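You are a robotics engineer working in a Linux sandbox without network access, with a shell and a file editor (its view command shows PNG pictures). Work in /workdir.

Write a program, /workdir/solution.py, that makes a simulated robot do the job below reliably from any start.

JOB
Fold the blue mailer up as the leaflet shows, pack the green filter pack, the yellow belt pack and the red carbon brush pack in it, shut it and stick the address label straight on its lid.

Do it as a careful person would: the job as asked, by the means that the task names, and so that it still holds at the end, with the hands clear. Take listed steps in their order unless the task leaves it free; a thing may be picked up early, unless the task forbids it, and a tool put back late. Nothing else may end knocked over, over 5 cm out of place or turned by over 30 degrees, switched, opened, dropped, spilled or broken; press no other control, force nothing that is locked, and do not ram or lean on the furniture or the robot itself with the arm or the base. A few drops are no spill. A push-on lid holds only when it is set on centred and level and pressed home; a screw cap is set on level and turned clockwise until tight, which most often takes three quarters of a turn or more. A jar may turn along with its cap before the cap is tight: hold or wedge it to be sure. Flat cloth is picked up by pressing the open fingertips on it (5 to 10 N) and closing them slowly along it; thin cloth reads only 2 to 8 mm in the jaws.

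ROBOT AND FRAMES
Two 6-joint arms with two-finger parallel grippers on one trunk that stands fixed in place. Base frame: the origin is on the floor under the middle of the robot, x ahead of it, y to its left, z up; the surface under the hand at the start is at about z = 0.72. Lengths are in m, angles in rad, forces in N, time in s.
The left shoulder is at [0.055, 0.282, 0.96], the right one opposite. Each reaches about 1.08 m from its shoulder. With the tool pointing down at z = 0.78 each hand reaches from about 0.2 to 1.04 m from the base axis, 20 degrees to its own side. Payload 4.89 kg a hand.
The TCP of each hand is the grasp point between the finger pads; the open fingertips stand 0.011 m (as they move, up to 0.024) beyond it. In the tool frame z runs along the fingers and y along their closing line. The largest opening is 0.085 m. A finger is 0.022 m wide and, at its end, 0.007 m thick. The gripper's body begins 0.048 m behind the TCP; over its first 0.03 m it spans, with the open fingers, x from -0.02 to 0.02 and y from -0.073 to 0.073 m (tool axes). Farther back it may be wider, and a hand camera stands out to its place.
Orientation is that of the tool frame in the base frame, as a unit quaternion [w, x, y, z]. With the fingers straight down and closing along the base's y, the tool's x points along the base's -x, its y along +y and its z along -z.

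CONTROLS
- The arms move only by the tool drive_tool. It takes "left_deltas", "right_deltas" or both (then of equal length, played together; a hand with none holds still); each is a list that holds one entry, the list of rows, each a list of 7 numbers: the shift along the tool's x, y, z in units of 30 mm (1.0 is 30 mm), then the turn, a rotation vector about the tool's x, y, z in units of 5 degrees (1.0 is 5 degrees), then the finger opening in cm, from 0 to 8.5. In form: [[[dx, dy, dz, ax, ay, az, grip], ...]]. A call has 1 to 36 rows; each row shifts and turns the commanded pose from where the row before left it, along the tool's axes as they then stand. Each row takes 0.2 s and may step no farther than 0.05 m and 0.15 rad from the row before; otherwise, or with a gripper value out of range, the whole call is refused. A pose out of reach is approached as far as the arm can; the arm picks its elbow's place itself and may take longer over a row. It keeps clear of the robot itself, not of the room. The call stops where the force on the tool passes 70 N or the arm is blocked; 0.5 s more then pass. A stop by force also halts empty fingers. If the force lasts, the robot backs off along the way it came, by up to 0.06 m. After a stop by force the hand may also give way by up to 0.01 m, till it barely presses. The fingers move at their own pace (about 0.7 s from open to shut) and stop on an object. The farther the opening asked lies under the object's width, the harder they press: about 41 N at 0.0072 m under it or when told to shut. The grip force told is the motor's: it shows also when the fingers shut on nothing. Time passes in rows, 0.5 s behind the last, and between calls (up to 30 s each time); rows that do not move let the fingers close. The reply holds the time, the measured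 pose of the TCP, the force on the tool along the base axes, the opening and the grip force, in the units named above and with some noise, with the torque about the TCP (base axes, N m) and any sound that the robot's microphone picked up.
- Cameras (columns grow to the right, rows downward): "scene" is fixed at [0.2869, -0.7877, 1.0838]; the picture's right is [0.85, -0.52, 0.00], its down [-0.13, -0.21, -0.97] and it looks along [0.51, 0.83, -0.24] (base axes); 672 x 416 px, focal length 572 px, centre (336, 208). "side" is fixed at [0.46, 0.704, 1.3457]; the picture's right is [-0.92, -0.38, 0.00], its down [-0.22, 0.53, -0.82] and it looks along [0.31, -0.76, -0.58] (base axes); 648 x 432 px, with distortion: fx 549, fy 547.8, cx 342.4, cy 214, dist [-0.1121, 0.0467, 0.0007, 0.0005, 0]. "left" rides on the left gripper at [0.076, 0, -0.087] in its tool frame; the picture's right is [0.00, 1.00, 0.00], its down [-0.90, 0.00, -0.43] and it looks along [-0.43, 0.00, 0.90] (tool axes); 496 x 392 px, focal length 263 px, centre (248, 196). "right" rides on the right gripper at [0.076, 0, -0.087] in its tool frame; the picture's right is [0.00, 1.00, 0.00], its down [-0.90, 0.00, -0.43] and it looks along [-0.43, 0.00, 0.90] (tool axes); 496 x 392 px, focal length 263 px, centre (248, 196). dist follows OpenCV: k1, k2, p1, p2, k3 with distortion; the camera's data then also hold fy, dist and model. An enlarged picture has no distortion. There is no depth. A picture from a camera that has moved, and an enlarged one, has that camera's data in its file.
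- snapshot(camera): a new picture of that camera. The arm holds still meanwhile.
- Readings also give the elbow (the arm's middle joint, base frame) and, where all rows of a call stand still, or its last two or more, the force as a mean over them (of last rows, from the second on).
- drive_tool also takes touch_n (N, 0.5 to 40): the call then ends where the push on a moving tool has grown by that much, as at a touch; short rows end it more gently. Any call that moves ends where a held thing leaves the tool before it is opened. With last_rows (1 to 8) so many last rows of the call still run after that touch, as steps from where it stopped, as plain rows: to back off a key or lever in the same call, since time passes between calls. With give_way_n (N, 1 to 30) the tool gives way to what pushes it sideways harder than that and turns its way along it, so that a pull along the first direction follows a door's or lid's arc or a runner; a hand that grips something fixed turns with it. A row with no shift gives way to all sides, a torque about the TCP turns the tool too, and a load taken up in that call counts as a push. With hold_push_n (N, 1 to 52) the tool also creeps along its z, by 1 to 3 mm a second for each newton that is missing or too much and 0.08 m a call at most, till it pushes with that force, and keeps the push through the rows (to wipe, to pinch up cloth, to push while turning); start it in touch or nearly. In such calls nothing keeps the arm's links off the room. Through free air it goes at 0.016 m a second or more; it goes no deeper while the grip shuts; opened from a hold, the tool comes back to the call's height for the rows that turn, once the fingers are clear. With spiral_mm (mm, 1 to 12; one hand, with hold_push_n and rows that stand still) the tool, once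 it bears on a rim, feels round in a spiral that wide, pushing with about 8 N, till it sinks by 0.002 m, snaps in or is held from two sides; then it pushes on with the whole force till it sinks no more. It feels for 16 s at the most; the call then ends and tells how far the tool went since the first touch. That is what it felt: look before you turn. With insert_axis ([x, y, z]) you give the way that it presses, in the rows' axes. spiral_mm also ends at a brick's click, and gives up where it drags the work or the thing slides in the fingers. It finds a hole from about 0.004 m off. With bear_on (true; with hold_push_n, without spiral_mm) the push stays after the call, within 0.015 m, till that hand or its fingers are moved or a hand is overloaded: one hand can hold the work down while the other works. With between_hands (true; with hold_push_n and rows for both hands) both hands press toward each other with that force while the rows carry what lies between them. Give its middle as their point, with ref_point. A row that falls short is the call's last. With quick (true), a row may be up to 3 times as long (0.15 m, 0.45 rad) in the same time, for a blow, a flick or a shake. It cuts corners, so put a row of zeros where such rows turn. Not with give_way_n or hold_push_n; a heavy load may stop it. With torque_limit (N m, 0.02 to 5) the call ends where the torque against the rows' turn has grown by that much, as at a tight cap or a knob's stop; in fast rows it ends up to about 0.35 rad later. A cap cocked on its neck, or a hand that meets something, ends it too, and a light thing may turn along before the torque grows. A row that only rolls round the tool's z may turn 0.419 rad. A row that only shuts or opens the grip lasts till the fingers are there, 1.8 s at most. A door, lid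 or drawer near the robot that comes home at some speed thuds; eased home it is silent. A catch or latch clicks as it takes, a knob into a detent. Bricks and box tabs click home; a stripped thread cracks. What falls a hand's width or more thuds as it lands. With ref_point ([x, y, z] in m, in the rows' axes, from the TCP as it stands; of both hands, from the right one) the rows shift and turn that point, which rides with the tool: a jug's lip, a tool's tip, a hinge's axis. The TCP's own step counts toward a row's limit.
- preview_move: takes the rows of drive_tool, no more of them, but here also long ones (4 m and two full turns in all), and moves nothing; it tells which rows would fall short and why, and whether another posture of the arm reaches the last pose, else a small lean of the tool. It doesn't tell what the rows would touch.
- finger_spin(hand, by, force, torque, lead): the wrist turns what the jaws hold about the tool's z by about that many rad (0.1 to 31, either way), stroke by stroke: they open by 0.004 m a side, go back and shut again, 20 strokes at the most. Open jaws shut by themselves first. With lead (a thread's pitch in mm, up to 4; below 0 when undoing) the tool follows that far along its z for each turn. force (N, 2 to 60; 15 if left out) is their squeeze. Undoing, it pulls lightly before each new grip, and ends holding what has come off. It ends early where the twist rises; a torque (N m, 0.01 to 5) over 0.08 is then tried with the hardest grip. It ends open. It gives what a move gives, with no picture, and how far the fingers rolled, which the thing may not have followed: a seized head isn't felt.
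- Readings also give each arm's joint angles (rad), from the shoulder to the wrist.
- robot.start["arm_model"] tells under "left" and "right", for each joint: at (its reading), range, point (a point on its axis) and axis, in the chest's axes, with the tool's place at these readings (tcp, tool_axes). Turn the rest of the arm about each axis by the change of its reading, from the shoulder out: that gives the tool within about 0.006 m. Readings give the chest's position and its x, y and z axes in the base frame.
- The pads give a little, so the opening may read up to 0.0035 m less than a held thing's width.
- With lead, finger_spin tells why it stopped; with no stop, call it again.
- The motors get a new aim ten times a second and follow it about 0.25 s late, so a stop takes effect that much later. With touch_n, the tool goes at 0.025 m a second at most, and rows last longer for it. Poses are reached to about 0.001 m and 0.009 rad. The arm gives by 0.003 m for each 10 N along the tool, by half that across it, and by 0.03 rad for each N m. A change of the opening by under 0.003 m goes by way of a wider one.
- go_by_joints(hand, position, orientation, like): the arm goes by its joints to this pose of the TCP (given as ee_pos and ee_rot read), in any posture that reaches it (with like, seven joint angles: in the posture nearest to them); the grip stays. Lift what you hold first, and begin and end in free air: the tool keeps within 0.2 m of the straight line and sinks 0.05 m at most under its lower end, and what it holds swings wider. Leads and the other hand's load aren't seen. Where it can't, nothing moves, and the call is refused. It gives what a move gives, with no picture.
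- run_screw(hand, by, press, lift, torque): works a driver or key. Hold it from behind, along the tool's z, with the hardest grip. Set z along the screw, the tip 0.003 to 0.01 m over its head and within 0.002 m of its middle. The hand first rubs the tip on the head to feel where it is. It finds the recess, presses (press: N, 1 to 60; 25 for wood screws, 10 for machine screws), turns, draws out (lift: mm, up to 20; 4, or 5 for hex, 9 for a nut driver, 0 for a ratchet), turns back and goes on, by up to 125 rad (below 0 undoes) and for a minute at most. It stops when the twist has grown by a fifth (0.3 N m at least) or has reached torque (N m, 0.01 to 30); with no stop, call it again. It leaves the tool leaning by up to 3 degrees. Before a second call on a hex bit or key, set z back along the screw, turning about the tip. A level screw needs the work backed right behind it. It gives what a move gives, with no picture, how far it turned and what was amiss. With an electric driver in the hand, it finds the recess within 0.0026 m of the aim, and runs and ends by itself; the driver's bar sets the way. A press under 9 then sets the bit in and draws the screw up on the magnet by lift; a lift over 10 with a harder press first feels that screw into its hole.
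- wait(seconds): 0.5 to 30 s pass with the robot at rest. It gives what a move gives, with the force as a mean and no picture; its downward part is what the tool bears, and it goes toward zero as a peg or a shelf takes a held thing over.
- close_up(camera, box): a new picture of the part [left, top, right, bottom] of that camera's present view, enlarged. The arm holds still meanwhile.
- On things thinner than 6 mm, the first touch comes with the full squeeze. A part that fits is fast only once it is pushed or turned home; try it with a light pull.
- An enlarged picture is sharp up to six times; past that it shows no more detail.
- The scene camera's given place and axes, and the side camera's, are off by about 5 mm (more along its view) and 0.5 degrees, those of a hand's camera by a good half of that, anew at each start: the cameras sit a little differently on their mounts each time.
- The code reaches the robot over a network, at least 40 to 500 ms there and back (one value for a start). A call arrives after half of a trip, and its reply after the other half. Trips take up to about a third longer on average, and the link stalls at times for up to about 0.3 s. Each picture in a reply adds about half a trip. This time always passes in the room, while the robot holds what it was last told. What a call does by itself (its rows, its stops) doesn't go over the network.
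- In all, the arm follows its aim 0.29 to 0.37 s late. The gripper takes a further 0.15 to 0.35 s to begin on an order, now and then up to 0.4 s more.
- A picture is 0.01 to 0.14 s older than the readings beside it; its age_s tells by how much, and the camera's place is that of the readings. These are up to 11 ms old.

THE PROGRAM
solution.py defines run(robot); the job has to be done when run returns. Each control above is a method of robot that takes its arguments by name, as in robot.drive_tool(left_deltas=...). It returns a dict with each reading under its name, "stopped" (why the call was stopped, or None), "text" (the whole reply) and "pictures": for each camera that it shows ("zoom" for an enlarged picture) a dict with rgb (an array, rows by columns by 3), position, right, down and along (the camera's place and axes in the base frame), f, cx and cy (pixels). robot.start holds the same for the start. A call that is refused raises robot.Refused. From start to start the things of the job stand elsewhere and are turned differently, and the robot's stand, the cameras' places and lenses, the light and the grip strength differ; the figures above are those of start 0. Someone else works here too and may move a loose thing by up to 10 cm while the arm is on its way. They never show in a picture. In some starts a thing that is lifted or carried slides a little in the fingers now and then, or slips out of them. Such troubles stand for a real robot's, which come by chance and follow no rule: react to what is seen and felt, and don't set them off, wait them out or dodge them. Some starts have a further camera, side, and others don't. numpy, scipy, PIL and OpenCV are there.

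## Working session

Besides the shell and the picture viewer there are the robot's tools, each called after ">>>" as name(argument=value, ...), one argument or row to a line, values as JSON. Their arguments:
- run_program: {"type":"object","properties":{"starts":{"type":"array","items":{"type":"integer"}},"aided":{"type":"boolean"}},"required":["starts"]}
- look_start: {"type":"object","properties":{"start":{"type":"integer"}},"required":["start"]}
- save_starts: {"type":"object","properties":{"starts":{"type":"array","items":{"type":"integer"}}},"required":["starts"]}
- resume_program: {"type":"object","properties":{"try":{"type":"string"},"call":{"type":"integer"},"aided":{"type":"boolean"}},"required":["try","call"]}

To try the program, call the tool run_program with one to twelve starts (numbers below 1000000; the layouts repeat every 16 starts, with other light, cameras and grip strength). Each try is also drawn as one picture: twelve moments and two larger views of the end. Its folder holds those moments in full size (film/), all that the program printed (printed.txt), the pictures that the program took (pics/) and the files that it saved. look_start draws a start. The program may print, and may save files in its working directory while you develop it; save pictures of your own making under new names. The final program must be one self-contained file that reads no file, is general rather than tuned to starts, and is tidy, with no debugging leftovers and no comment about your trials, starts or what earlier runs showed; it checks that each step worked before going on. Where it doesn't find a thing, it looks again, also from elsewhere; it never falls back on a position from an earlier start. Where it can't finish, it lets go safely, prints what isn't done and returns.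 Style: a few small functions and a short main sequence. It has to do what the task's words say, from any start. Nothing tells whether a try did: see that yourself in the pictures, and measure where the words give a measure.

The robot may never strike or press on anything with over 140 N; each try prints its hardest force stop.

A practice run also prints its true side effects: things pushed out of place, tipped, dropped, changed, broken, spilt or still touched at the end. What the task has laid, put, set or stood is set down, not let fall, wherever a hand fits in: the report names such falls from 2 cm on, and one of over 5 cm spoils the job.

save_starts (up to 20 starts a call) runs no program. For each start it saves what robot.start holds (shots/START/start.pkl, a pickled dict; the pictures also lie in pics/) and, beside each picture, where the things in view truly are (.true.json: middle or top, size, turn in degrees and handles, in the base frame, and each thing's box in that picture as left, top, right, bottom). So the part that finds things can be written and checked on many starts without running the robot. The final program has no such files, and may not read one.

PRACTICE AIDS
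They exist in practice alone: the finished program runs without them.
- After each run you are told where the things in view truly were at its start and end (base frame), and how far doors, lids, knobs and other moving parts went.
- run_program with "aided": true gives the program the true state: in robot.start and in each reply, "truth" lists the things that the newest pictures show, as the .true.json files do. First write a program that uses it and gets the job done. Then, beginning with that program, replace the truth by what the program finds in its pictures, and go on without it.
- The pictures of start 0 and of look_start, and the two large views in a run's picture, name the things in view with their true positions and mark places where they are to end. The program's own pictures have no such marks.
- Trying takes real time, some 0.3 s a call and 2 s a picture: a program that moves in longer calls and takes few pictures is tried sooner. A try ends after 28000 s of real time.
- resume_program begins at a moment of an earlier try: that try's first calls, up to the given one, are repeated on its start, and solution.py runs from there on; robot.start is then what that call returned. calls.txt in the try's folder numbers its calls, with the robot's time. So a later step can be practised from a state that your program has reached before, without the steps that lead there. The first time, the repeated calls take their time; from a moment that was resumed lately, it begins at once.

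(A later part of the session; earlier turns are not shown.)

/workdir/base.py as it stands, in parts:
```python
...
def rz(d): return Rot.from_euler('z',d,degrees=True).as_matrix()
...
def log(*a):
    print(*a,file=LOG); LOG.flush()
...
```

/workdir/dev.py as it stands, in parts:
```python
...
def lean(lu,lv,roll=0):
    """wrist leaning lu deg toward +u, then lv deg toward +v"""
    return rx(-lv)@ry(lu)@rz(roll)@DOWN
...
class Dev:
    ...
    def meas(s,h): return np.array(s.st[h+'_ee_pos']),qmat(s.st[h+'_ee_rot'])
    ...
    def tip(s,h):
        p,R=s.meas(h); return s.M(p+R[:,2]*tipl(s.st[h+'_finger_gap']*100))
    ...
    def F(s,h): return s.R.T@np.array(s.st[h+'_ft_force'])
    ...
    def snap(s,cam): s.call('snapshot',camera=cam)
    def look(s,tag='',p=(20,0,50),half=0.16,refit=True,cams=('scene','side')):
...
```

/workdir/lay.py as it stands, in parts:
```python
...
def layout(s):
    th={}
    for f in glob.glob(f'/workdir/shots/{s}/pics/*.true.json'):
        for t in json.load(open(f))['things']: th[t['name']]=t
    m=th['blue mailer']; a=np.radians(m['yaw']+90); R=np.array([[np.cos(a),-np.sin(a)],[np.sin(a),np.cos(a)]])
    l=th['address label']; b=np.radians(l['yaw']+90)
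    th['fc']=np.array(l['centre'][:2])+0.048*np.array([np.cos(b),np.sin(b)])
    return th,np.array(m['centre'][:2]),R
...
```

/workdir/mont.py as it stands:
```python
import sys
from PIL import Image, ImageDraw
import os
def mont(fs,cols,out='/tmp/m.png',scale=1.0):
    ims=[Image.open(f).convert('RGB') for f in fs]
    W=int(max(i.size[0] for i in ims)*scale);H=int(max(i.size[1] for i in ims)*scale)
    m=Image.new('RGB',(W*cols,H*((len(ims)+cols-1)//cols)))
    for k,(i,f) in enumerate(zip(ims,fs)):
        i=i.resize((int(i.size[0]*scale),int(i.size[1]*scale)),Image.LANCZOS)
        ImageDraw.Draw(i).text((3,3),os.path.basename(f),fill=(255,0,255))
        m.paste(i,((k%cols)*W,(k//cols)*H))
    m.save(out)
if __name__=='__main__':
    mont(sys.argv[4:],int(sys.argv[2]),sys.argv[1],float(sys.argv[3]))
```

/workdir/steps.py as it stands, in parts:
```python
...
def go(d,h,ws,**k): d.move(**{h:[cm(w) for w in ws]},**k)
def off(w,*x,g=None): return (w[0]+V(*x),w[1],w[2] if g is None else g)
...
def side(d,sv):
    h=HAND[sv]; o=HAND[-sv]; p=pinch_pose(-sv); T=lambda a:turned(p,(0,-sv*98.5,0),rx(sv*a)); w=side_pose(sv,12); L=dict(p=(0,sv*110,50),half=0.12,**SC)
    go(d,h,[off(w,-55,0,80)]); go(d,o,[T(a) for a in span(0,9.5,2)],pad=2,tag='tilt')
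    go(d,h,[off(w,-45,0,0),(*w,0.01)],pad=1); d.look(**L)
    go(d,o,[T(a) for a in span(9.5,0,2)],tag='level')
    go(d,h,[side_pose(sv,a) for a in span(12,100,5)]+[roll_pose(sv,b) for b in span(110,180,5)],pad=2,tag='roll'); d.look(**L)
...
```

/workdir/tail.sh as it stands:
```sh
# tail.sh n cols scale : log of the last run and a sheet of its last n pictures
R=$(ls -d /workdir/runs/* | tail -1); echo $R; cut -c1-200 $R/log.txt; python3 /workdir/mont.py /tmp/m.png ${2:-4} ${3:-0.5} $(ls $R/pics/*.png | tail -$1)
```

>>> resume_program(
  try="034_start0",
  call=124,
  aided=true,
)

```text
start 0: the program ran to its end; ended at 422 s after 79 calls; force stops 0; side effects: none; picture: runs/041_start0/film.png
truly, at the start (base frame, m): blue mailer middle [0.676, -0.041, 0.721], turned -92.0 degrees; green filter pack middle [0.752, 0.267, 0.729], turned -176.0 degrees; blue mailer inside top [0.68, -0.041, 0.723], turned -92.0 degrees; yellow belt pack middle [0.934, 0.267, 0.728], turned 32.0 degrees; red carbon brush pack middle [0.905, 0.148, 0.729], turned -23.0 degrees; address label middle [0.806, -0.305, 0.795], turned -128.0 degrees; blue mailer left inner wall middle [0.684, 0.158, 0.721], turned to 0.0 degrees (shut 90.0, open 0.0); blue mailer left wall top middle [0.683, 0.124, 0.721], turned to 0.0 degrees (shut 90.0, open 0.0); blue mailer left outer wall middle [0.682, 0.089, 0.721], turned to -0.0 degrees (shut 90.0, open 0.0); blue mailer left front ear middle [0.597, 0.081, 0.721], turned to -0.0 degrees (shut 90.0, open 0.0); blue mailer right inner wall middle [0.667, -0.239, 0.721], turned to 0.0 degrees (shut 90.0, open 0.0); blue mailer right wall top middle [0.669, -0.205, 0.721], turned to 0.0 degrees (shut 90.0, open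 0.0); blue mailer left back ear middle [0.765, 0.074, 0.721], turned to 0.0 degrees (shut 90.0, open 0.0); label feeder middle [0.844, -0.335, 0.757], turned -128.0 degrees; blue mailer right outer wall middle [0.67, -0.17, 0.721], turned to -0.0 degrees (shut 90.0, open 0.0); blue mailer right front ear middle [0.587, -0.155, 0.721], turned to -0.0 degrees (shut 90.0, open 0.0)
truly, at the end (base frame, m): blue mailer middle [0.647, -0.045, 0.721], turned -93.0 degrees; green filter pack middle [0.646, -0.104, 0.732], turned 176.0 degrees; blue mailer inside top [0.651, -0.046, 0.723], turned -93.0 degrees; yellow belt pack middle [0.653, -0.038, 0.731], turned -3.0 degrees; red carbon brush pack middle [0.654, 0.02, 0.732], turned -4.0 degrees; address label middle [0.806, -0.304, 0.795], turned -129.0 degrees; blue mailer left wall top middle [0.653, 0.05, 0.785], turned to 88.0 degrees (shut 90.0, open 0.0); blue mailer left lid wing middle [0.653, 0.042, 0.759], turned to 89.1 degrees (shut 90.0, open 0.0); blue mailer left outer wall middle [0.653, 0.053, 0.753], turned to 89.6 degrees (shut 90.0, open 0.0); blue mailer right wall top middle [0.642, -0.14, 0.785], turned to 87.8 degrees (shut 90.0, open 0.0); blue mailer left inner wall middle [0.653, 0.046, 0.754], turned to 91.4 degrees (shut 90.0, open 0.0); blue mailer lid middle [0.647, -0.045, 0.782], turned to 91.3 degrees (shut 90.0, open 0.0); blue mailer right lid wing middle [0.643, -0.132, 0.759], turned to 89.5 degrees (shut 90.0, open 0.0); blue mailer right inner wall middle [0.642, -0.137, 0.754], turned to 91.5 degrees (shut 90.0, open 0.0); blue mailer right outer wall middle [0.641, -0.144, 0.753], turned to 89.6 degrees (shut 90.0, open 0.0); blue mailer front wall middle [0.593, -0.042,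 0.753], turned to 89.1 degrees (shut 90.0, open 0.0)
truly, parts that move: blue mailer left inner wall turns from 90 (shut) to 0 (open) degrees: 0 at the start, 0 to 91.4 on the way, 91.4 at the end; blue mailer left wall top turns from 90 (shut) to 0 (open) degrees: 0 at the start, 0 to 88 on the way, 88 at the end; blue mailer left outer wall turns from 90 (shut) to 0 (open) degrees: -0 at the start, -0 to 90.4 on the way, 89.6 at the end; blue mailer left front ear turns from 90 (shut) to 0 (open) degrees: -0 at the start, -0 to 90 on the way, 89.5 at the end; blue mailer right inner wall turns from 90 (shut) to 0 (open) degrees: 0 at the start, 0 to 91.5 on the way, 91.5 at the end; blue mailer right wall top turns from 90 (shut) to 0 (open) degrees: 0 at the start, 0 to 88.1 on the way, 87.8 at the end; blue mailer left back ear turns from 90 (shut) to 0 (open) degrees: 0 at the start, 0 to 90 on the way, 89.5 at the end; blue mailer right outer wall turns from 90 (shut) to 0 (open) degrees: -0 at the start, -0 to 89.6 on the way, 89.6 at the end
```

```bash
cd /workdir && ./tail.sh 10 5 0.5 | grep -v -E "carry|free|shove|set L" | sed -E 's/(LBE|LFE|RBE|RFE|LOW|ROW)=(89|90) //g'
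```

```text
/workdir/runs/041_start0
#132 t=273.2 grip L tip[124.1 241.3   9.6] F[0.2 0.  1.3] g50.1
   #138 ANG  BW=84 FW=90 LIW=91 LWT=88 RIW=91 RWT=88 | base [ 0. -0.  1.] -93.0 0 real 21
     pack at [  3.8 -54.2  12. ] 176.0 [np.float64(-54.2), np.float64(201.8), np.float64(322.2)]
#142 t=292.7 grip L tip[251.4 201.2   9.9] F[0.  0.  0.2] g36.1
   #148 ANG  BW=84 FW=90 LIW=91 LWT=88 RIW=91 RWT=88 | base [ 0. -0.  1.] -93.0 0 real 42
     pack at [ 2.9 60.9 12. ] -2.0 [np.float64(-54.2), np.float64(60.9), np.float64(322.2)]
#152 t=314.4 grip L tip[273.6 321.9   9.8] F[ 0.3 -0.3 -0.1] g41.2
   #157 ANG  BW=84 FW=90 LIW=91 LWT=88 RIW=91 RWT=88 | base [ 1. -0.  1.] -93.0 0 real 57
     pack at [ 5.7  7.  11. ] -3.0 [np.float64(-57.2), np.float64(64.9), np.float64(7.0)]
   #160 ANG  LIW=91 LWT=88 RIW=91 RWT=88 | base [ 1. -0.  1.] -93.0 0 real 60
#161 t=330.7 pinch R tip[-50.  -46.6  32.7] F[-0.6  0.3  1.3] g2.8
#163 t=339.9 wing L tip[ 33.7  56.2 116.7] F[ 0.1  1.4 -0.9] g0.0
   #164 ANG  FW=90 L=-3 LIW=91 LWT=88 LWg=155 RIW=91 RWT=88 | base [ 3. -1.  2.] -93.0 0 real 81
   #166 ANG  BW=91 FW=90 LWT=88 LWg=87 RIW=91 RWT=88 | base [ 3. -0.  2.] -93.0 0 real 85
#167 t=349.1 brace L tip[ -2.8 102.8  62.7] F[-4.7  1.3 24.1] g64.3
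#170 t=361.8 wing R tip[ 36.2 -54.5 115.6] F[-1.5 -0.5 -0.3] g0.0
   #171 ANG  L=-3 LIW=91 LWT=88 LWg=87 RWT=88 RWg=162 | base [ 3. -0.  2.] -93.0 0 real 110
   #173 ANG  BW=91 FW=90 LIW=91 LWT=88 LWg=87 RWg=90 | base [ 3. -0.  1.] -93.0 0 real 116
   #175 ANG  BW=91 FW=90 LIW=91 LWT=88 LWg=87 RWg=90 | base [ 3. -0.  1.] -93.0 0 real 117
#176 t=373.5 tuck grip R tip[ 63.5 -26.5 195.6] F[-1.6  2.4  0.4] g3.0
   #177 ANG  FW=90 L=-5 LIW=91 LWT=88 LWg=87 RWg=90 TF=5 | base [1. 0. 1.] -93.0 0 real 128
#178 t=377.0 turn R tip[ 37.4 -27.3 180.2] F[-1.7  3.1 -0.3] g3.1
   #179 ANG  FW=90 LIW=91 LWT=88 LWg=87 RWg=90 TF=67 | base [ 1. -1.  1.] -93.0 0 real 134
#180 t=382.3 push R tip[ 25.4 -27.1 133.5] F[-0.7 -0.1  8.3] g41.6
   #181 ANG  L=7 LIW=91 LWT=88 LWg=87 RWT=88 RWg=90 TF=130 | base [ 1. -1.  1.] -93.0 0 real 142
   #183 ANG  BW=87 FW=90 LIW=91 LWT=88 LWg=87 TF=71 | base [ 1. -1.  1.] -93.0 0 real 148
#184 t=391.5 lid 60 R tip[ -1.5  18.7 146.3] F[2.  0.5 3.1] g64.7
   #185 ANG  FW=90 L=23 LIW=91 LWT=88 LWg=87 RWg=90 TF=70 | base [ 1. -1.  1.] -93.0 0 real 158
   (held thing left) stopped in row 14 (right hand): the held
#187 t=396.2 tuck R tip[-22.   15.5 106.2] F[2.  0.8 1.8] g47.5
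   #188 ANG  FW=90 L=47 LIW=91 LWT=88 LWg=89 RWg=90 TF=100 | base [ 0. -3.  2.] -93.0 0 real 168
#189 t=400.0 tuck in R tip[-26.4  14.9  86.4] F[-1.4  0.4  2. ] g42.5
   #190 ANG  FW=90 L=61 LIW=91 LWT=88 LWg=89 RWg=90 TF=110 | base [ 1. -4.  1.] -93.0 0 real 174
#191 t=403.9 lower R tip[-40.8  15.6  72.4] F[-0.8 -0.4  3. ] g48.4
   #192 ANG  BW=91 FW=90 L=80 LIW=91 LWT=88 LWg=89 TF=99 | base [ 0. -4.  1.] -93.0 0 real 181
   #194 ANG  FW=90 L=79 LIW=91 LWT=88 LWg=89 RWg=90 TF=99 | base [ 0. -4.  1.] -93.0 0 real 184
#195 t=411.2 shut R tip[-32.9   0.6  62. ] F[-0.4  1.1  5.8] g0.0
   #196 ANG  BW=91 FW=89 L=91 LIW=91 LWT=88 LWg=89 TF=88 | base [ 0. -4.  1.] -93.0 0 real 190
   #199 ANG  L=91 LIW=91 LWT=88 LWg=89 RIW=92 RWT=88 RWg=90 | base [ 0. -4.  1.] -93.0 0 real 194
   #201 ANG  L=91 LIW=91 LWT=88 LWg=89 RIW=92 RWT=88 RWg=90 | base [ 0. -4.  1.] -93.0 0 real 198
   #203 ANG  L=91 LIW=91 LWT=88 LWg=89 RIW=92 RWT=88 RWg=90 | base [ 0. -4.  1.] -93.0 0 real 199
```

View /tmp/m.png

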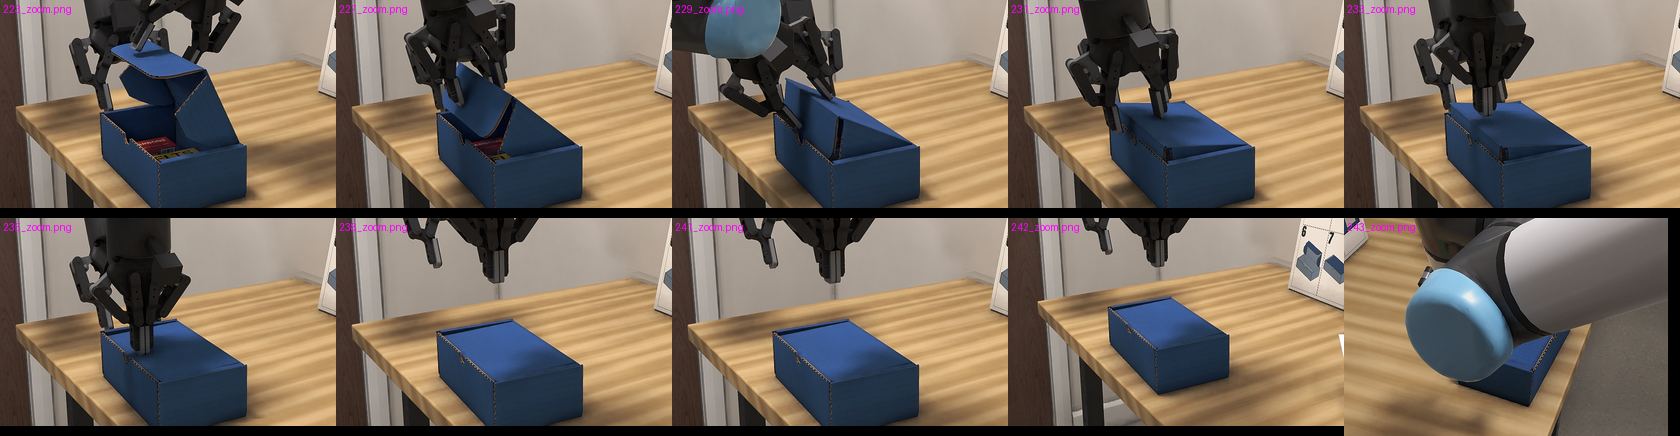

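```bash
cd /workdir && ls shots/0 shots/0/pics 2>/dev/null; cat lay.py; python3 - <<'E'
import json,glob,numpy as np
for s in range(16):
    T={}
    for f in glob.glob(f'/workdir/shots/{s}/**/*.true.json',recursive=True):
        j=json.load(open(f)); j=j if isinstance(j,list) else j.get('things',j)
        for t in j: T[t['name']]=t
    m=T['blue mailer']; l=T.get('address label'); f=T.get('label feeder')
    if not l or not f: print(s,'none'); continue
    d=np.array(l['centre'][:2])-f['centre'][:2]
    print(s,'mailer',m['centre'][:2],m['yaw']+90,'label',l['centre'],l['yaw'],'overhang dir',round(np.degrees(np.arctan2(d[1],d[0]))),'rel',round(np.degrees(np.arctan2(d[1],d[0]))-m['yaw']-90), l['size'])
E
```

```text
shots/0:
pics
start.pkl

shots/0/pics:
000_left.json
000_left.png
000_left.true.json
000_right.json
000_right.png
000_right.true.json
000_scene.json
000_scene.png
000_scene.true.json
000_side.json
000_side.png
000_side.true.json
import json,glob,numpy as np
def layout(s):
    th={}
    for f in glob.glob(f'/workdir/shots/{s}/pics/*.true.json'):
        for t in json.load(open(f))['things']: th[t['name']]=t
    m=th['blue mailer']; a=np.radians(m['yaw']+90); R=np.array([[np.cos(a),-np.sin(a)],[np.sin(a),np.cos(a)]])
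    l=th['address label']; b=np.radians(l['yaw']+90)
    th['fc']=np.array(l['centre'][:2])+0.048*np.array([np.cos(b),np.sin(b)])
    return th,np.array(m['centre'][:2]),R
if __name__=='__main__':
  for s in range(16):
    th,O,R=layout(s); y=th['blue mailer']['yaw']
    f=lambda c:(R.T@(np.array(c[:2])-O)*1000).round().astype(int)
    print(s,O,int(y+90),'feeder',f(th['fc']),int(th['address label']['yaw']-y),*[f(th[n]['centre']) for n in ('green filter pack','yellow belt pack','red carbon brush pack')])
0 mailer [0.676, -0.041] -2.0 label [0.806, -0.305, 0.795] -128.0 overhang dir 142 rel 144 [0.09, 0.07, 0.0]
1 none
2 none
3 none
4 none
5 mailer [0.717, -0.102] 0.0 label [0.852, -0.356, 0.795] -53.0 overhang dir -144 rel -144 [0.09, 0.07, 0.0]
6 mailer [0.751, 0.047] -38.0 label [0.854, -0.286, 0.795] -69.0 overhang dir -159 rel -121 [0.09, 0.07, 0.0]
7 mailer [0.695, 0.059] 10.0 label [0.69, -0.246, 0.795] -77.0 overhang dir -167 rel -177 [0.09, 0.07, 0.0]
8 none
9 none
10 none
11 none
12 none
13 none
14 mailer [0.732, 0.098] 16.0 label [0.771, -0.206, 0.795] -113.0 overhang dir 157 rel 141 [0.09, 0.07, 0.0]
15 mailer [0.713, -0.056] 11.0 label [0.859, -0.393, 0.795] -90.0 overhang dir 180 rel 169 [0.09, 0.07, 0.0]
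```

```bash
cd /workdir && python3 lay.py; cat top.py; cat kin.py; python3 - <<'E'
from lay import *
for s in range(16):
    th,O,R=layout(s); l=th['address label']; print(s,l['centre'],'overhang',(l['yaw']-90+180)%360-180,'side' if glob.glob(f'/workdir/shots/{s}/pics/*side.png') else '')
E
```

```text
0 [ 0.676 -0.041] -2 feeder [ 178 -288] -36 [ 65 310] [247 317] [222 197]
1 [ 0.741 -0.013] 21 feeder [ 125 -305] -31 [ 85 282] [210 169] [242 245]
2 [0.745 0.058] -37 feeder [ 323 -209] 32 [-152  276] [ 21 263] [171 212]
3 [0.711 0.025] -24 feeder [ 350 -183] 20 [-93 274] [154 426] [154 260]
4 [ 0.684 -0.075] 6 feeder [ 251 -333] -10 [ 39 327] [189 319] [257 186]
5 [ 0.717 -0.102] 0 feeder [ 173 -225] 37 [192 266] [-55 355] [251 163]
6 [0.751 0.047] -38 feeder [ 311 -158] 59 [-244  128] [-105  318] [  0 298]
7 [0.695 0.059] 10 feeder [ -10 -297] 3 [ 85 334] [211 321] [129 229]
8 [0.763 0.055] -6 feeder [ 322 -261] 17 [-42 368] [250 351] [176 248]
9 [ 0.727 -0.053] -9 feeder [ 278 -290] 22 [-30 302] [116 321] [252 186]
10 [0.719 0.02 ] -19 feeder [ 424 -219] 5 [ 31 328] [162 330] [126 225]
11 [ 0.648 -0.106] 13 feeder [ 280 -246] 28 [-124  291] [ 97 437] [113 319]
12 [ 0.576 -0.161] 33 feeder [ 253 -233] -5 [236 313] [138 214] [-86 290]
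13 [ 0.757 -0.003] -11 feeder [ 240 -251] 3 [-98 262] [113 340] [-78 361]
14 [0.732 0.098] 16 feeder [  -9 -333] -39 [224 277] [ 33 345] [145 191]
15 [ 0.713 -0.056] 11 feeder [ 126 -368] -11 [111 256] [326 262] [323 137]
import pickle,numpy as np,cv2,sys
from lay import layout
def ortho(cam,xs,ys,z=0.72):
    X,Y=np.meshgrid(xs,ys,indexing='ij'); P=np.stack([X,Y,0*X+z],-1)-np.array(cam['position'])
    d=P@np.array(cam['along']); a=P@np.array(cam['right'])/d; b=P@np.array(cam['down'])/d
    if cam.get('dist') is not None and len(cam['dist']):
        k1,k2=cam['dist'][:2]; r=a*a+b*b; k=1+k1*r+k2*r*r; a,b=a*k,b*k
    u=cam['cx']+cam['f']*a; v=cam['cy']+cam.get('fy',cam['f'])*b
    H,W=cam['rgb'].shape[:2]; ok=(d>0)&(u>=0)&(u<W-1)&(v>=0)&(v<H-1)
    return cv2.remap(cam['rgb'],u.astype('f4'),v.astype('f4'),cv2.INTER_LINEAR),ok
if __name__=='__main__':
    xs=np.arange(1.35,0.3,-0.003); ys=np.arange(0.65,-0.65,-0.003); tiles=[]
    for s in range(16):
        st=pickle.load(open(f'shots/{s}/start.pkl','rb')); im=np.zeros((len(xs),len(ys),3),'u1')
        for c in ('scene','side'):
            if c in st['pictures']:
                a,ok=ortho(st['pictures'][c],xs,ys); im[ok]=a[ok]
        im=np.ascontiguousarray(im[...,::-1]); th,O,R=layout(s)
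        px=lambda p:(int((0.65-p[1])/0.003),int((1.35-p[0])/0.003))
        def box(c,yaw,sz,col):
            a=np.radians(yaw); M=np.array([[np.cos(a),-np.sin(a)],[np.sin(a),np.cos(a)]])
            cv2.polylines(im,[np.array([px(np.array(c[:2])+M@(np.array(k)*sz[:2])/2) for k in((1,1),(1,-1),(-1,-1),(-1,1))])],True,col,1)
        box(th['fc'],th['address label']['yaw'],np.array([.12,.118]),(0,0,255)); box(th['address label']['centre'],th['address label']['yaw'],np.array([.09,.07]),(255,255,255))
        cv2.putText(im,f"{s} {'side' if 'side' in st['pictures'] else ''}",(5,20),0,0.6,(255,0,255),2); tiles.append(im)
    cv2.imwrite('/tmp/m.png',np.vstack([np.hstack(tiles[i:i+4]) for i in range(0,16,4)]))
import numpy as np, pickle
from scipy.spatial.transform import Rotation as Rot
from scipy.optimize import least_squares
AM=pickle.load(open('/workdir/shots/0/start.pkl','rb'))['arm_model']
J=[0,1,3,4,5,6]
def fk(h,q,full=False):
    m=AM[h]; R=np.eye(3); t=np.zeros(3); pts=[]
    for k,j in enumerate(J):
        a=np.array(m['axis'][j]); a/=np.linalg.norm(a); p=np.array(m['point'][j])
        pts.append(R@p+t+[0,0,.96])
        Rj=Rot.from_rotvec(a*(q[k]-m['at'][j])).as_matrix()
        t=R@(p-Rj@p)+t; R=R@Rj
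    P=R@np.array(m['tcp'])+t+[0,0,.96]; Rt=R@np.array(m['tool_axes']).T
    return (P,Rt,pts) if full else (P,Rt)
def ik(h,P,R,q0=None):
    m=AM[h]; q0=np.array([m['at'][j] for j in J]) if q0 is None else q0
    lo=[m['range'][j][0] for j in J]; hi=[m['range'][j][1] for j in J]
    def f(q):
        p,r=fk(h,q); return np.r_[p-P,0.3*Rot.from_matrix(r@R.T).as_rotvec()]
    s=least_squares(f,np.clip(q0,np.array(lo)+1e-4,np.array(hi)-1e-4),bounds=(lo,hi)); return s.x,np.linalg.norm(s.fun)
0 [0.806, -0.305, 0.795] overhang 142.0 side
1 [0.92, -0.245, 0.795] overhang 170.0 side
2 [0.83, -0.299, 0.795] overhang 175.0 side
3 [0.909, -0.281, 0.795] overhang 176.0 side
4 [0.921, -0.377, 0.795] overhang 176.0 side
5 [0.852, -0.356, 0.795] overhang -143.0 side
6 [0.854, -0.286, 0.795] overhang -159.0 side
7 [0.69, -0.246, 0.795] overhang -167.0 side
8 [1.009, -0.247, 0.795] overhang -169.0 side
9 [0.909, -0.394, 0.795] overhang -167.0 side
10 [1.002, -0.314, 0.795] overhang 166.0 side
11 [0.94, -0.314, 0.795] overhang -139.0 side
12 [0.873, -0.241, 0.795] overhang -152.0 side
13 [0.897, -0.288, 0.795] overhang 172.0 side
14 [0.771, -0.206, 0.795] overhang 157.0 side
15 [0.859, -0.393, 0.795] overhang -180.0 side
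```

```bash
cd /workdir && cat >> steps.py <<'E'
def label_frame(d):
    l=d.T['address label']; return d.M(l['centre']),rz(l['yaw']+90-np.degrees(np.arctan2(d.R[1,0],d.R[0,0])))
def take_label(d,lam=62):
    c,M=label_frame(d); R=M@lean(-lam,0,90); w=(c+M@V(-21,0,0),R,30); ax=-R[:,2]; L=dict(p=c,half=0.06,refit=False,cams=('scene','side'))
    go(d,'right',[(V(-40,-130,200),lean(0,0,90),30)]); d.look(**L); log(d.T['address label'])
    go(d,'right',[off(w,*(ax*60+Z*30)),off(w,*(ax*35))],pad=1,tag='before'); d.cmd['right']=d.meas('right'); d.look(**L); d.snap('right')
    go(d,'right',[(*w,0.01)],tag='at'); d.look(**L)
    go(d,'right',[off(w,0,0,0,g=g) for g in (20,12,6,0)],pad=3,tag='pinch'); d.look(**L); log(d.T['address label'])
    w=off(w,0,0,0,g=0)
    for dz in (10,25,50,80):
        go(d,'right',[(*off(w,0,0,dz),0.004)],tag='peel'); d.look(**{**L,'half':0.08}); log(d.T['address label'])
E
cat > solution.py <<'E'
import sys; sys.path.insert(0,'/workdir')
exec(open('/workdir/dev.py').read()); exec(open('/workdir/steps.py').read())
def run(robot):
    d=Dev(robot,(41,203))
    go(d,'left',[(V(-40,260,200),lean(0,0,-90),0)]); take_label(d)
E
```

```text
(no output)
```

>>> resume_program(
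  try="041_start0",
  call=203,
  aided=true,
)

```text
start 0: the program ran to its end; ended at 442 s after 26 calls; force stops 0; side effects: post label feed tipped; post label is still touched; picture: runs/042_start0/film.png
truly, at the start (base frame, m): blue mailer middle [0.676, -0.041, 0.721], turned -92.0 degrees; green filter pack middle [0.752, 0.267, 0.729], turned -176.0 degrees; blue mailer inside top [0.68, -0.041, 0.723], turned -92.0 degrees; yellow belt pack middle [0.934, 0.267, 0.728], turned 32.0 degrees; red carbon brush pack middle [0.905, 0.148, 0.729], turned -23.0 degrees; address label middle [0.806, -0.305, 0.795], turned -128.0 degrees; blue mailer left inner wall middle [0.684, 0.158, 0.721], turned to 0.0 degrees (shut 90.0, open 0.0); blue mailer left wall top middle [0.683, 0.124, 0.721], turned to 0.0 degrees (shut 90.0, open 0.0); blue mailer left outer wall middle [0.682, 0.089, 0.721], turned to -0.0 degrees (shut 90.0, open 0.0); blue mailer left front ear middle [0.597, 0.081, 0.721], turned to -0.0 degrees (shut 90.0, open 0.0); blue mailer right inner wall middle [0.667, -0.239, 0.721], turned to 0.0 degrees (shut 90.0, open 0.0); blue mailer right wall top middle [0.669, -0.205, 0.721], turned to 0.0 degrees (shut 90.0, open 0.0); blue mailer left back ear middle [0.765, 0.074, 0.721], turned to 0.0 degrees (shut 90.0, open 0.0); label feeder middle [0.844, -0.335, 0.757], turned -128.0 degrees; blue mailer right outer wall middle [0.67, -0.17, 0.721], turned to -0.0 degrees (shut 90.0, open 0.0); blue mailer right front ear middle [0.587, -0.155, 0.721], turned to -0.0 degrees (shut 90.0, open 0.0)
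truly, at the end (base frame, m): blue mailer middle [0.647, -0.045, 0.721], turned -93.0 degrees; green filter pack middle [0.646, -0.104, 0.732], turned 176.0 degrees; blue mailer inside top [0.651, -0.046, 0.723], turned -93.0 degrees; yellow belt pack middle [0.653, -0.038, 0.731], turned -3.0 degrees; red carbon brush pack middle [0.654, 0.02, 0.732], turned -4.0 degrees; address label middle [0.801, -0.302, 0.86], turned -129.0 degrees; label feeder middle [0.8, -0.301, 0.798], turned -129.0 degrees; blue mailer right wall top middle [0.642, -0.14, 0.785], turned to 87.8 degrees (shut 90.0, open 0.0); blue mailer right back ear middle [0.671, -0.142, 0.751], turned to 89.5 degrees (shut 90.0, open 0.0); blue mailer right outer wall middle [0.641, -0.144, 0.753], turned to 89.6 degrees (shut 90.0, open 0.0); blue mailer right inner wall middle [0.642, -0.137, 0.754], turned to 91.5 degrees (shut 90.0, open 0.0); blue mailer left wall top middle [0.653, 0.05, 0.785], turned to 88.0 degrees (shut 90.0, open 0.0); blue mailer left outer wall middle [0.653, 0.053, 0.753], turned to 89.6 degrees (shut 90.0, open 0.0); blue mailer left lid wing middle [0.653, 0.042, 0.759], turned to 89.1 degrees (shut 90.0, open 0.0); blue mailer left inner wall middle [0.653, 0.046, 0.754], turned to 91.4 degrees (shut 90.0, open 0.0); blue mailer back wall middle [0.7, -0.048, 0.753], turned to 91.2 degrees (shut 90.0, open 0.0)
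truly, parts that move: blue mailer left inner wall turns from 90 (shut) to 0 (open) degrees: 0 at the start, 0 to 91.4 on the way, 91.4 at the end; blue mailer left wall top turns from 90 (shut) to 0 (open) degrees: 0 at the start, 0 to 88 on the way, 88 at the end; blue mailer left outer wall turns from 90 (shut) to 0 (open) degrees: -0 at the start, -0 to 90.4 on the way, 89.6 at the end; blue mailer left front ear turns from 90 (shut) to 0 (open) degrees: -0 at the start, -0 to 90 on the way, 89.5 at the end; blue mailer right inner wall turns from 90 (shut) to 0 (open) degrees: 0 at the start, 0 to 91.5 on the way, 91.5 at the end; blue mailer right wall top turns from 90 (shut) to 0 (open) degrees: 0 at the start, 0 to 88.1 on the way, 87.8 at the end; blue mailer left back ear turns from 90 (shut) to 0 (open) degrees: 0 at the start, 0 to 90 on the way, 89.5 at the end; blue mailer right outer wall turns from 90 (shut) to 0 (open) degrees: -0 at the start, -0 to 89.6 on the way, 89.6 at the end
```

```bash
cd /workdir && ./tail.sh 17 6 0.42 | grep -v ANG
```

```text
/workdir/runs/042_start0
{'name': 'address label', 'centre': [0.806, -0.304, 0.795], 'size': [0.09, 0.07, 0.0], 'yaw': -129.0, 'tilt': 0, 'foot_top_z': [0.795, 0.796], 't': 424.4}
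#208 t=428.1 before R tip[ 129.2 -218.9   88.6] F[ 0.9 -0.4 -0.4] g29.8
#212 t=430.2 at R tip[ 157.  -237.4   76.6] F[ 0.2 -0.3  0.7] g29.8
#215 t=433.2 pinch R tip[ 157.2 -237.5   79.9] F[-0.4  0.3  5.5] g0.6
{'name': 'address label', 'centre': [0.806, -0.304, 0.801], 'size': [0.09, 0.07, 0.0], 'yaw': -129.0, 'tilt': 0, 'foot_top_z': [0.795, 0.806], 't': 433.2}
#218 t=434.9 peel R tip[ 157.6 -237.6   80.2] F[  3.3  -0.2 -10.6] g0.6
{'name': 'address label', 'centre': [0.806, -0.304, 0.801], 'size': [0.09, 0.07, 0.0], 'yaw': -129.0, 'tilt': 0, 'foot_top_z': [0.795, 0.807], 't': 434.9}
#221 t=436.8 peel R tip[ 158.3 -239.2   93. ] F[  4.3  -3.2 -13.9] g0.6
{'name': 'address label', 'centre': [0.807, -0.306, 0.811], 'size': [0.09, 0.07, 0.0], 'yaw': -129.0, 'tilt': 6, 'foot_top_z': [0.803, 0.82], 't': 436.8}
#224 t=439.3 peel R tip[ 156.4 -237.3  121.8] F[  3.7  -2.9 -15.4] g0.6
{'name': 'address label', 'centre': [0.805, -0.303, 0.833], 'size': [0.09, 0.07, 0.0], 'yaw': -129.0, 'tilt': 24, 'foot_top_z': [0.818, 0.849], 't': 439.3}
#227 t=442.0 peel R tip[ 156.3 -239.1  153.4] F[  2.1  -0.5 -22. ] g0.8
{'name': 'address label', 'centre': [0.799, -0.3, 0.859], 'size': [0.09, 0.07, 0.0], 'yaw': -129.0, 'tilt': 61, 'foot_top_z': [0.828, 0.89], 't': 442.0}
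```

View /tmp/m.png

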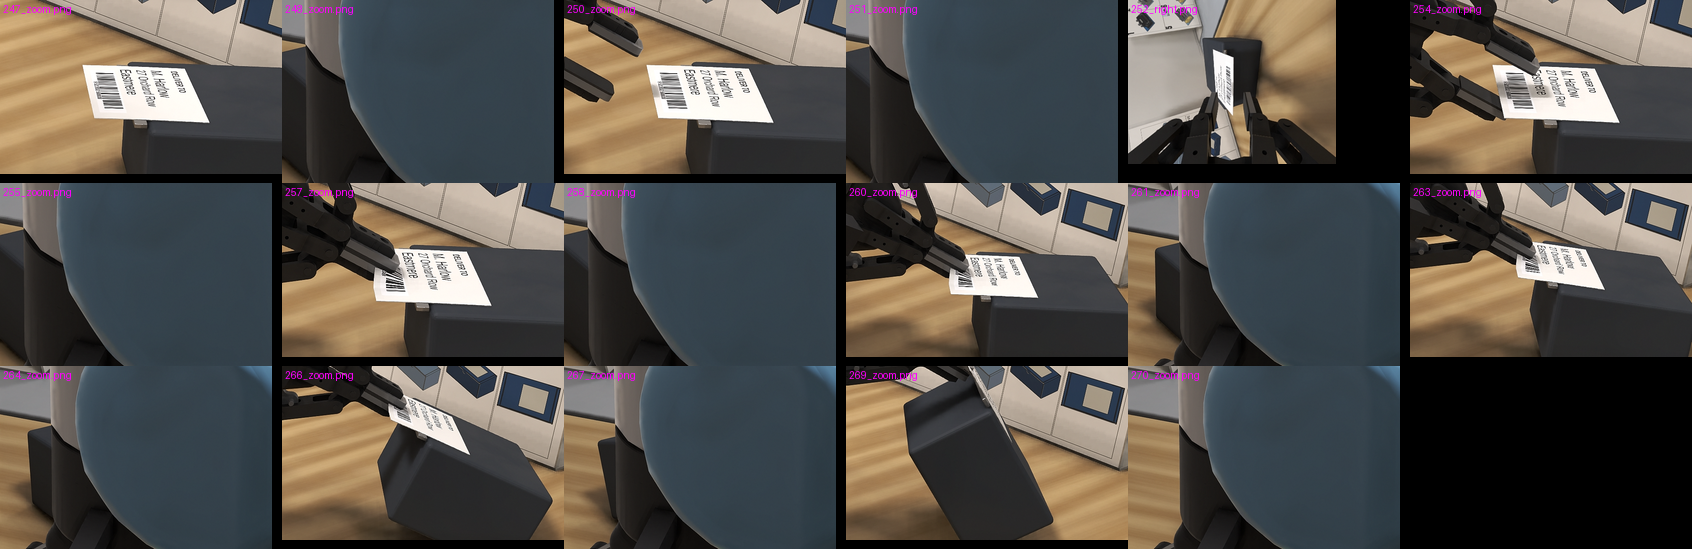

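```bash
cd /workdir; P=runs/042_start0/pics; python3 mont.py /tmp/m.png 3 0.95 $P/247_zoom.png $P/254_zoom.png $P/257_zoom.png $P/263_zoom.png $P/266_zoom.png $P/269_zoom.png; python3 -c "
import cv2
a=cv2.imread('$P/252_right.png'); cv2.imwrite('/tmp/n.png',cv2.resize(a[60:330,120:380],None,fx=3,fy=3,interpolation=cv2.INTER_CUBIC))"
```

```text
(no output)
```

View /tmp/m.png

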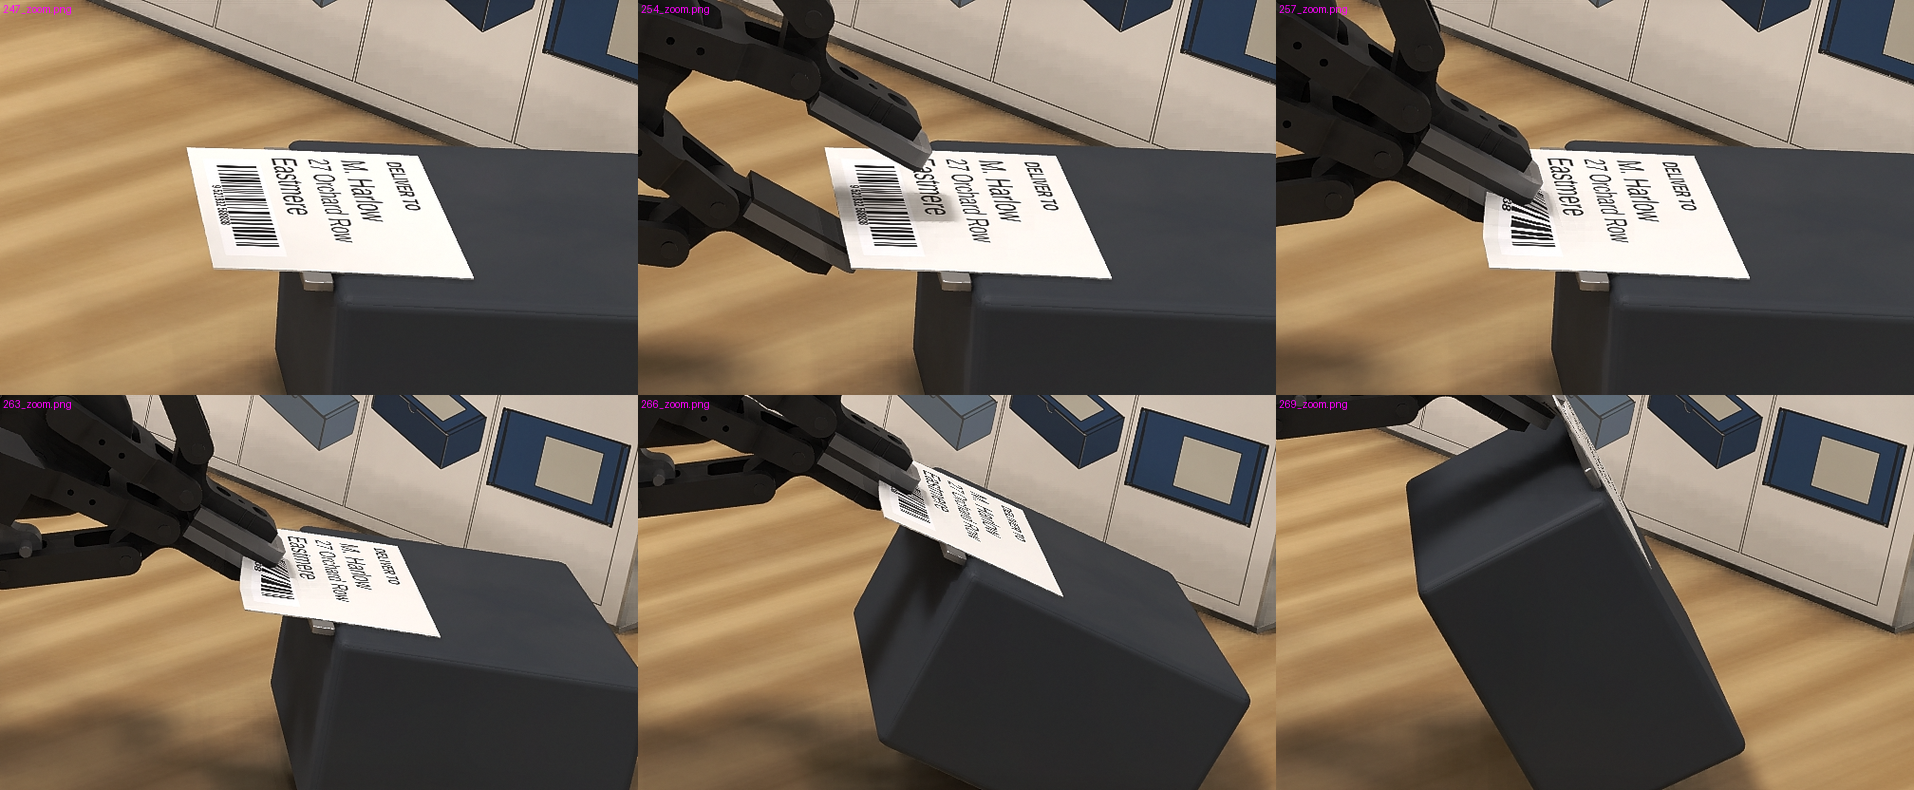

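View /tmp/n.png

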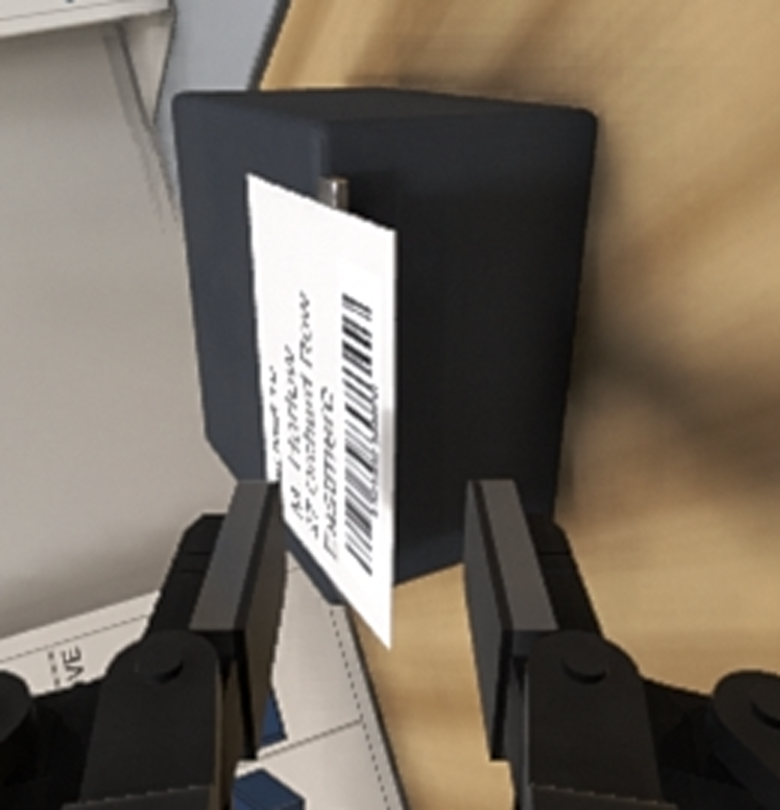

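```bash
cd /workdir && cat > solution.py <<'E'
import sys; sys.path.insert(0,'/workdir')
exec(open('/workdir/dev.py').read()); exec(open('/workdir/steps.py').read())
def run(robot):
    d=Dev(robot,(42,208)); d.cmd['right']=d.meas('right')
    c,M=label_frame(d); c[2]=75.5; L=dict(p=c,half=0.06,refit=False,cams=('scene',))
    P=lambda u,z,lam,g=0:(c+M@V(u,0,z),M@lean(-lam,0,90),g)
    def rep(tag):
        l=d.T['address label']; log(tag,np.round(M.T@(d.tip('right')-c),1),np.round(M.T@d.F('right'),1),np.round(d.st['right_finger_gap']*1000,1),'label',np.round(M.T@(d.M(l['centre'])-c)),l['tilt'],l['foot_top_z'])
    go(d,'right',[(*P(-26,2,66,24),0.01)],pad=1); d.cmd['right']=d.meas('right'); go(d,'right',[P(-26,2,66,g) for g in (24,18,12,6,0)],pad=3); d.look(**L); rep('pinched')
    for u in (-29,-32,-35,-38,-42,-48,-56,-70):
        go(d,'right',[(*P(u,3,66),0.003)],pad=1); d.look(**L); rep('pull')
E
```

```text
(no output)
```

>>> resume_program(
  try="042_start0",
  call=208,
  aided=true,
)

```text
start 0: the program ran to its end; ended at 446 s after 19 calls; force stops 0; side effects: post label is still touched; picture: runs/043_start0/film.png
truly, at the start (base frame, m): blue mailer middle [0.676, -0.041, 0.721], turned -92.0 degrees; green filter pack middle [0.752, 0.267, 0.729], turned -176.0 degrees; blue mailer inside top [0.68, -0.041, 0.723], turned -92.0 degrees; yellow belt pack middle [0.934, 0.267, 0.728], turned 32.0 degrees; red carbon brush pack middle [0.905, 0.148, 0.729], turned -23.0 degrees; address label middle [0.806, -0.305, 0.795], turned -128.0 degrees; blue mailer left inner wall middle [0.684, 0.158, 0.721], turned to 0.0 degrees (shut 90.0, open 0.0); blue mailer left wall top middle [0.683, 0.124, 0.721], turned to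 0.0 degrees (shut 90.0, open 0.0); blue mailer left outer wall middle [0.682, 0.089, 0.721], turned to -0.0 degrees (shut 90.0, open 0.0); blue mailer left front ear middle [0.597, 0.081, 0.721], turned to -0.0 degrees (shut 90.0, open 0.0); blue mailer right inner wall middle [0.667, -0.239, 0.721], turned to 0.0 degrees (shut 90.0, open 0.0); blue mailer right wall top middle [0.669, -0.205, 0.721], turned to 0.0 degrees (shut 90.0, open 0.0); blue mailer left back ear middle [0.765, 0.074, 0.721], turned to 0.0 degrees (shut 90.0, open 0.0); label feeder middle [0.844, -0.335, 0.757], turned -128.0 degrees; blue mailer right outer wall middle [0.67, -0.17, 0.721], turned to -0.0 degrees (shut 90.0, open 0.0); blue mailer right front ear middle [0.587, -0.155, 0.721], turned to -0.0 degrees (shut 90.0, open 0.0)
truly, at the end (base frame, m): address label middle [0.775, -0.279, 0.8], turned -129.0 degrees; label feeder middle [0.812, -0.31, 0.757], turned -129.0 degrees; blue mailer right wall top middle [0.642, -0.14, 0.785], turned to 87.8 degrees (shut 90.0, open 0.0); blue mailer right outer wall middle [0.641, -0.144, 0.753], turned to 89.6 degrees (shut 90.0, open 0.0); blue mailer right inner wall middle [0.642, -0.137, 0.754], turned to 91.5 degrees (shut 90.0, open 0.0); blue mailer back wall middle [0.7, -0.048, 0.753], turned to 91.2 degrees (shut 90.0, open 0.0); blue mailer lid middle [0.647, -0.045, 0.782], turned to 91.3 degrees (shut 90.0, open 0.0); blue mailer left wall top middle [0.653, 0.05, 0.785], turned to 88.0 degrees (shut 90.0, open 0.0); blue mailer left outer wall middle [0.653, 0.053, 0.753], turned to 89.6 degrees (shut 90.0, open 0.0); blue mailer front wall middle [0.593, -0.042, 0.753], turned to 89.1 degrees (shut 90.0, open 0.0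); blue mailer left lid wing middle [0.653, 0.042, 0.759], turned to 89.1 degrees (shut 90.0, open 0.0); leaflet middle [1.084, -0.07, 0.869], turned -90.0 degrees
truly, parts that move: blue mailer left inner wall turns from 90 (shut) to 0 (open) degrees: 0 at the start, 0 to 91.4 on the way, 91.4 at the end; blue mailer left wall top turns from 90 (shut) to 0 (open) degrees: 0 at the start, 0 to 88 on the way, 88 at the end; blue mailer left outer wall turns from 90 (shut) to 0 (open) degrees: -0 at the start, -0 to 89.6 on the way, 89.6 at the end; blue mailer left front ear turns from 90 (shut) to 0 (open) degrees: -0 at the start, -0 to -0 on the way, -0 at the end; blue mailer right inner wall turns from 90 (shut) to 0 (open) degrees: 0 at the start, 0 to 91.5 on the way, 91.5 at the end; blue mailer right wall top turns from 90 (shut) to 0 (open) degrees: 0 at the start, 0 to 87.8 on the way, 87.8 at the end; blue mailer left back ear turns from 90 (shut) to 0 (open) degrees: 0 at the start, 0 to 0 on the way, 0 at the end; blue mailer right outer wall turns from 90 (shut) to 0 (open) degrees: -0 at the start, -0 to 89.6 on the way, 89.6 at the end
```

```bash
cd /workdir && ./tail.sh 9 3 0.7 | grep -v ANG
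```

```text
/workdir/runs/043_start0
pinched [-23.6   0.5   5. ] [2.7 1.1 6.6] 0.7 label [0. 0. 5.] 0 [0.795, 0.805]
pull [-23.6   0.6   4.8] [11.7  4.   6.1] 0.7 label [0. 0. 5.] 0 [0.795, 0.804]
pull [-25.3   0.3   4.4] [14.7  2.2  5.4] 0.7 label [-1.  0.  4.] 1 [0.794, 0.804]
pull [-28.6   0.3   4.1] [14.4  0.7  3.6] 0.7 label [-4.  0.  3.] 3 [0.793, 0.804]
pull [-32.1   0.2   3.7] [13.6  0.7  3.1] 0.7 label [-8.  0.  2.] 6 [0.791, 0.803]
pull [-35.5  -0.5   4.4] [15.  -0.7  4.3] 0.7 label [-11.  -0.   4.] 1 [0.794, 0.804]
pull [-41.5   0.    4.3] [14.5 -0.1  3.7] 0.7 label [-18.  -0.   4.] 2 [0.794, 0.804]
pull [-49.   -0.2   4.2] [15.  -1.8  6. ] 0.7 label [-24.  -0.   4.] 2 [0.794, 0.804]
pull [-64.2  -0.3   4.8] [12.6 -2.3  3.2] 0.7 label [-40.  -0.   5.] 0 [0.795, 0.804]
```

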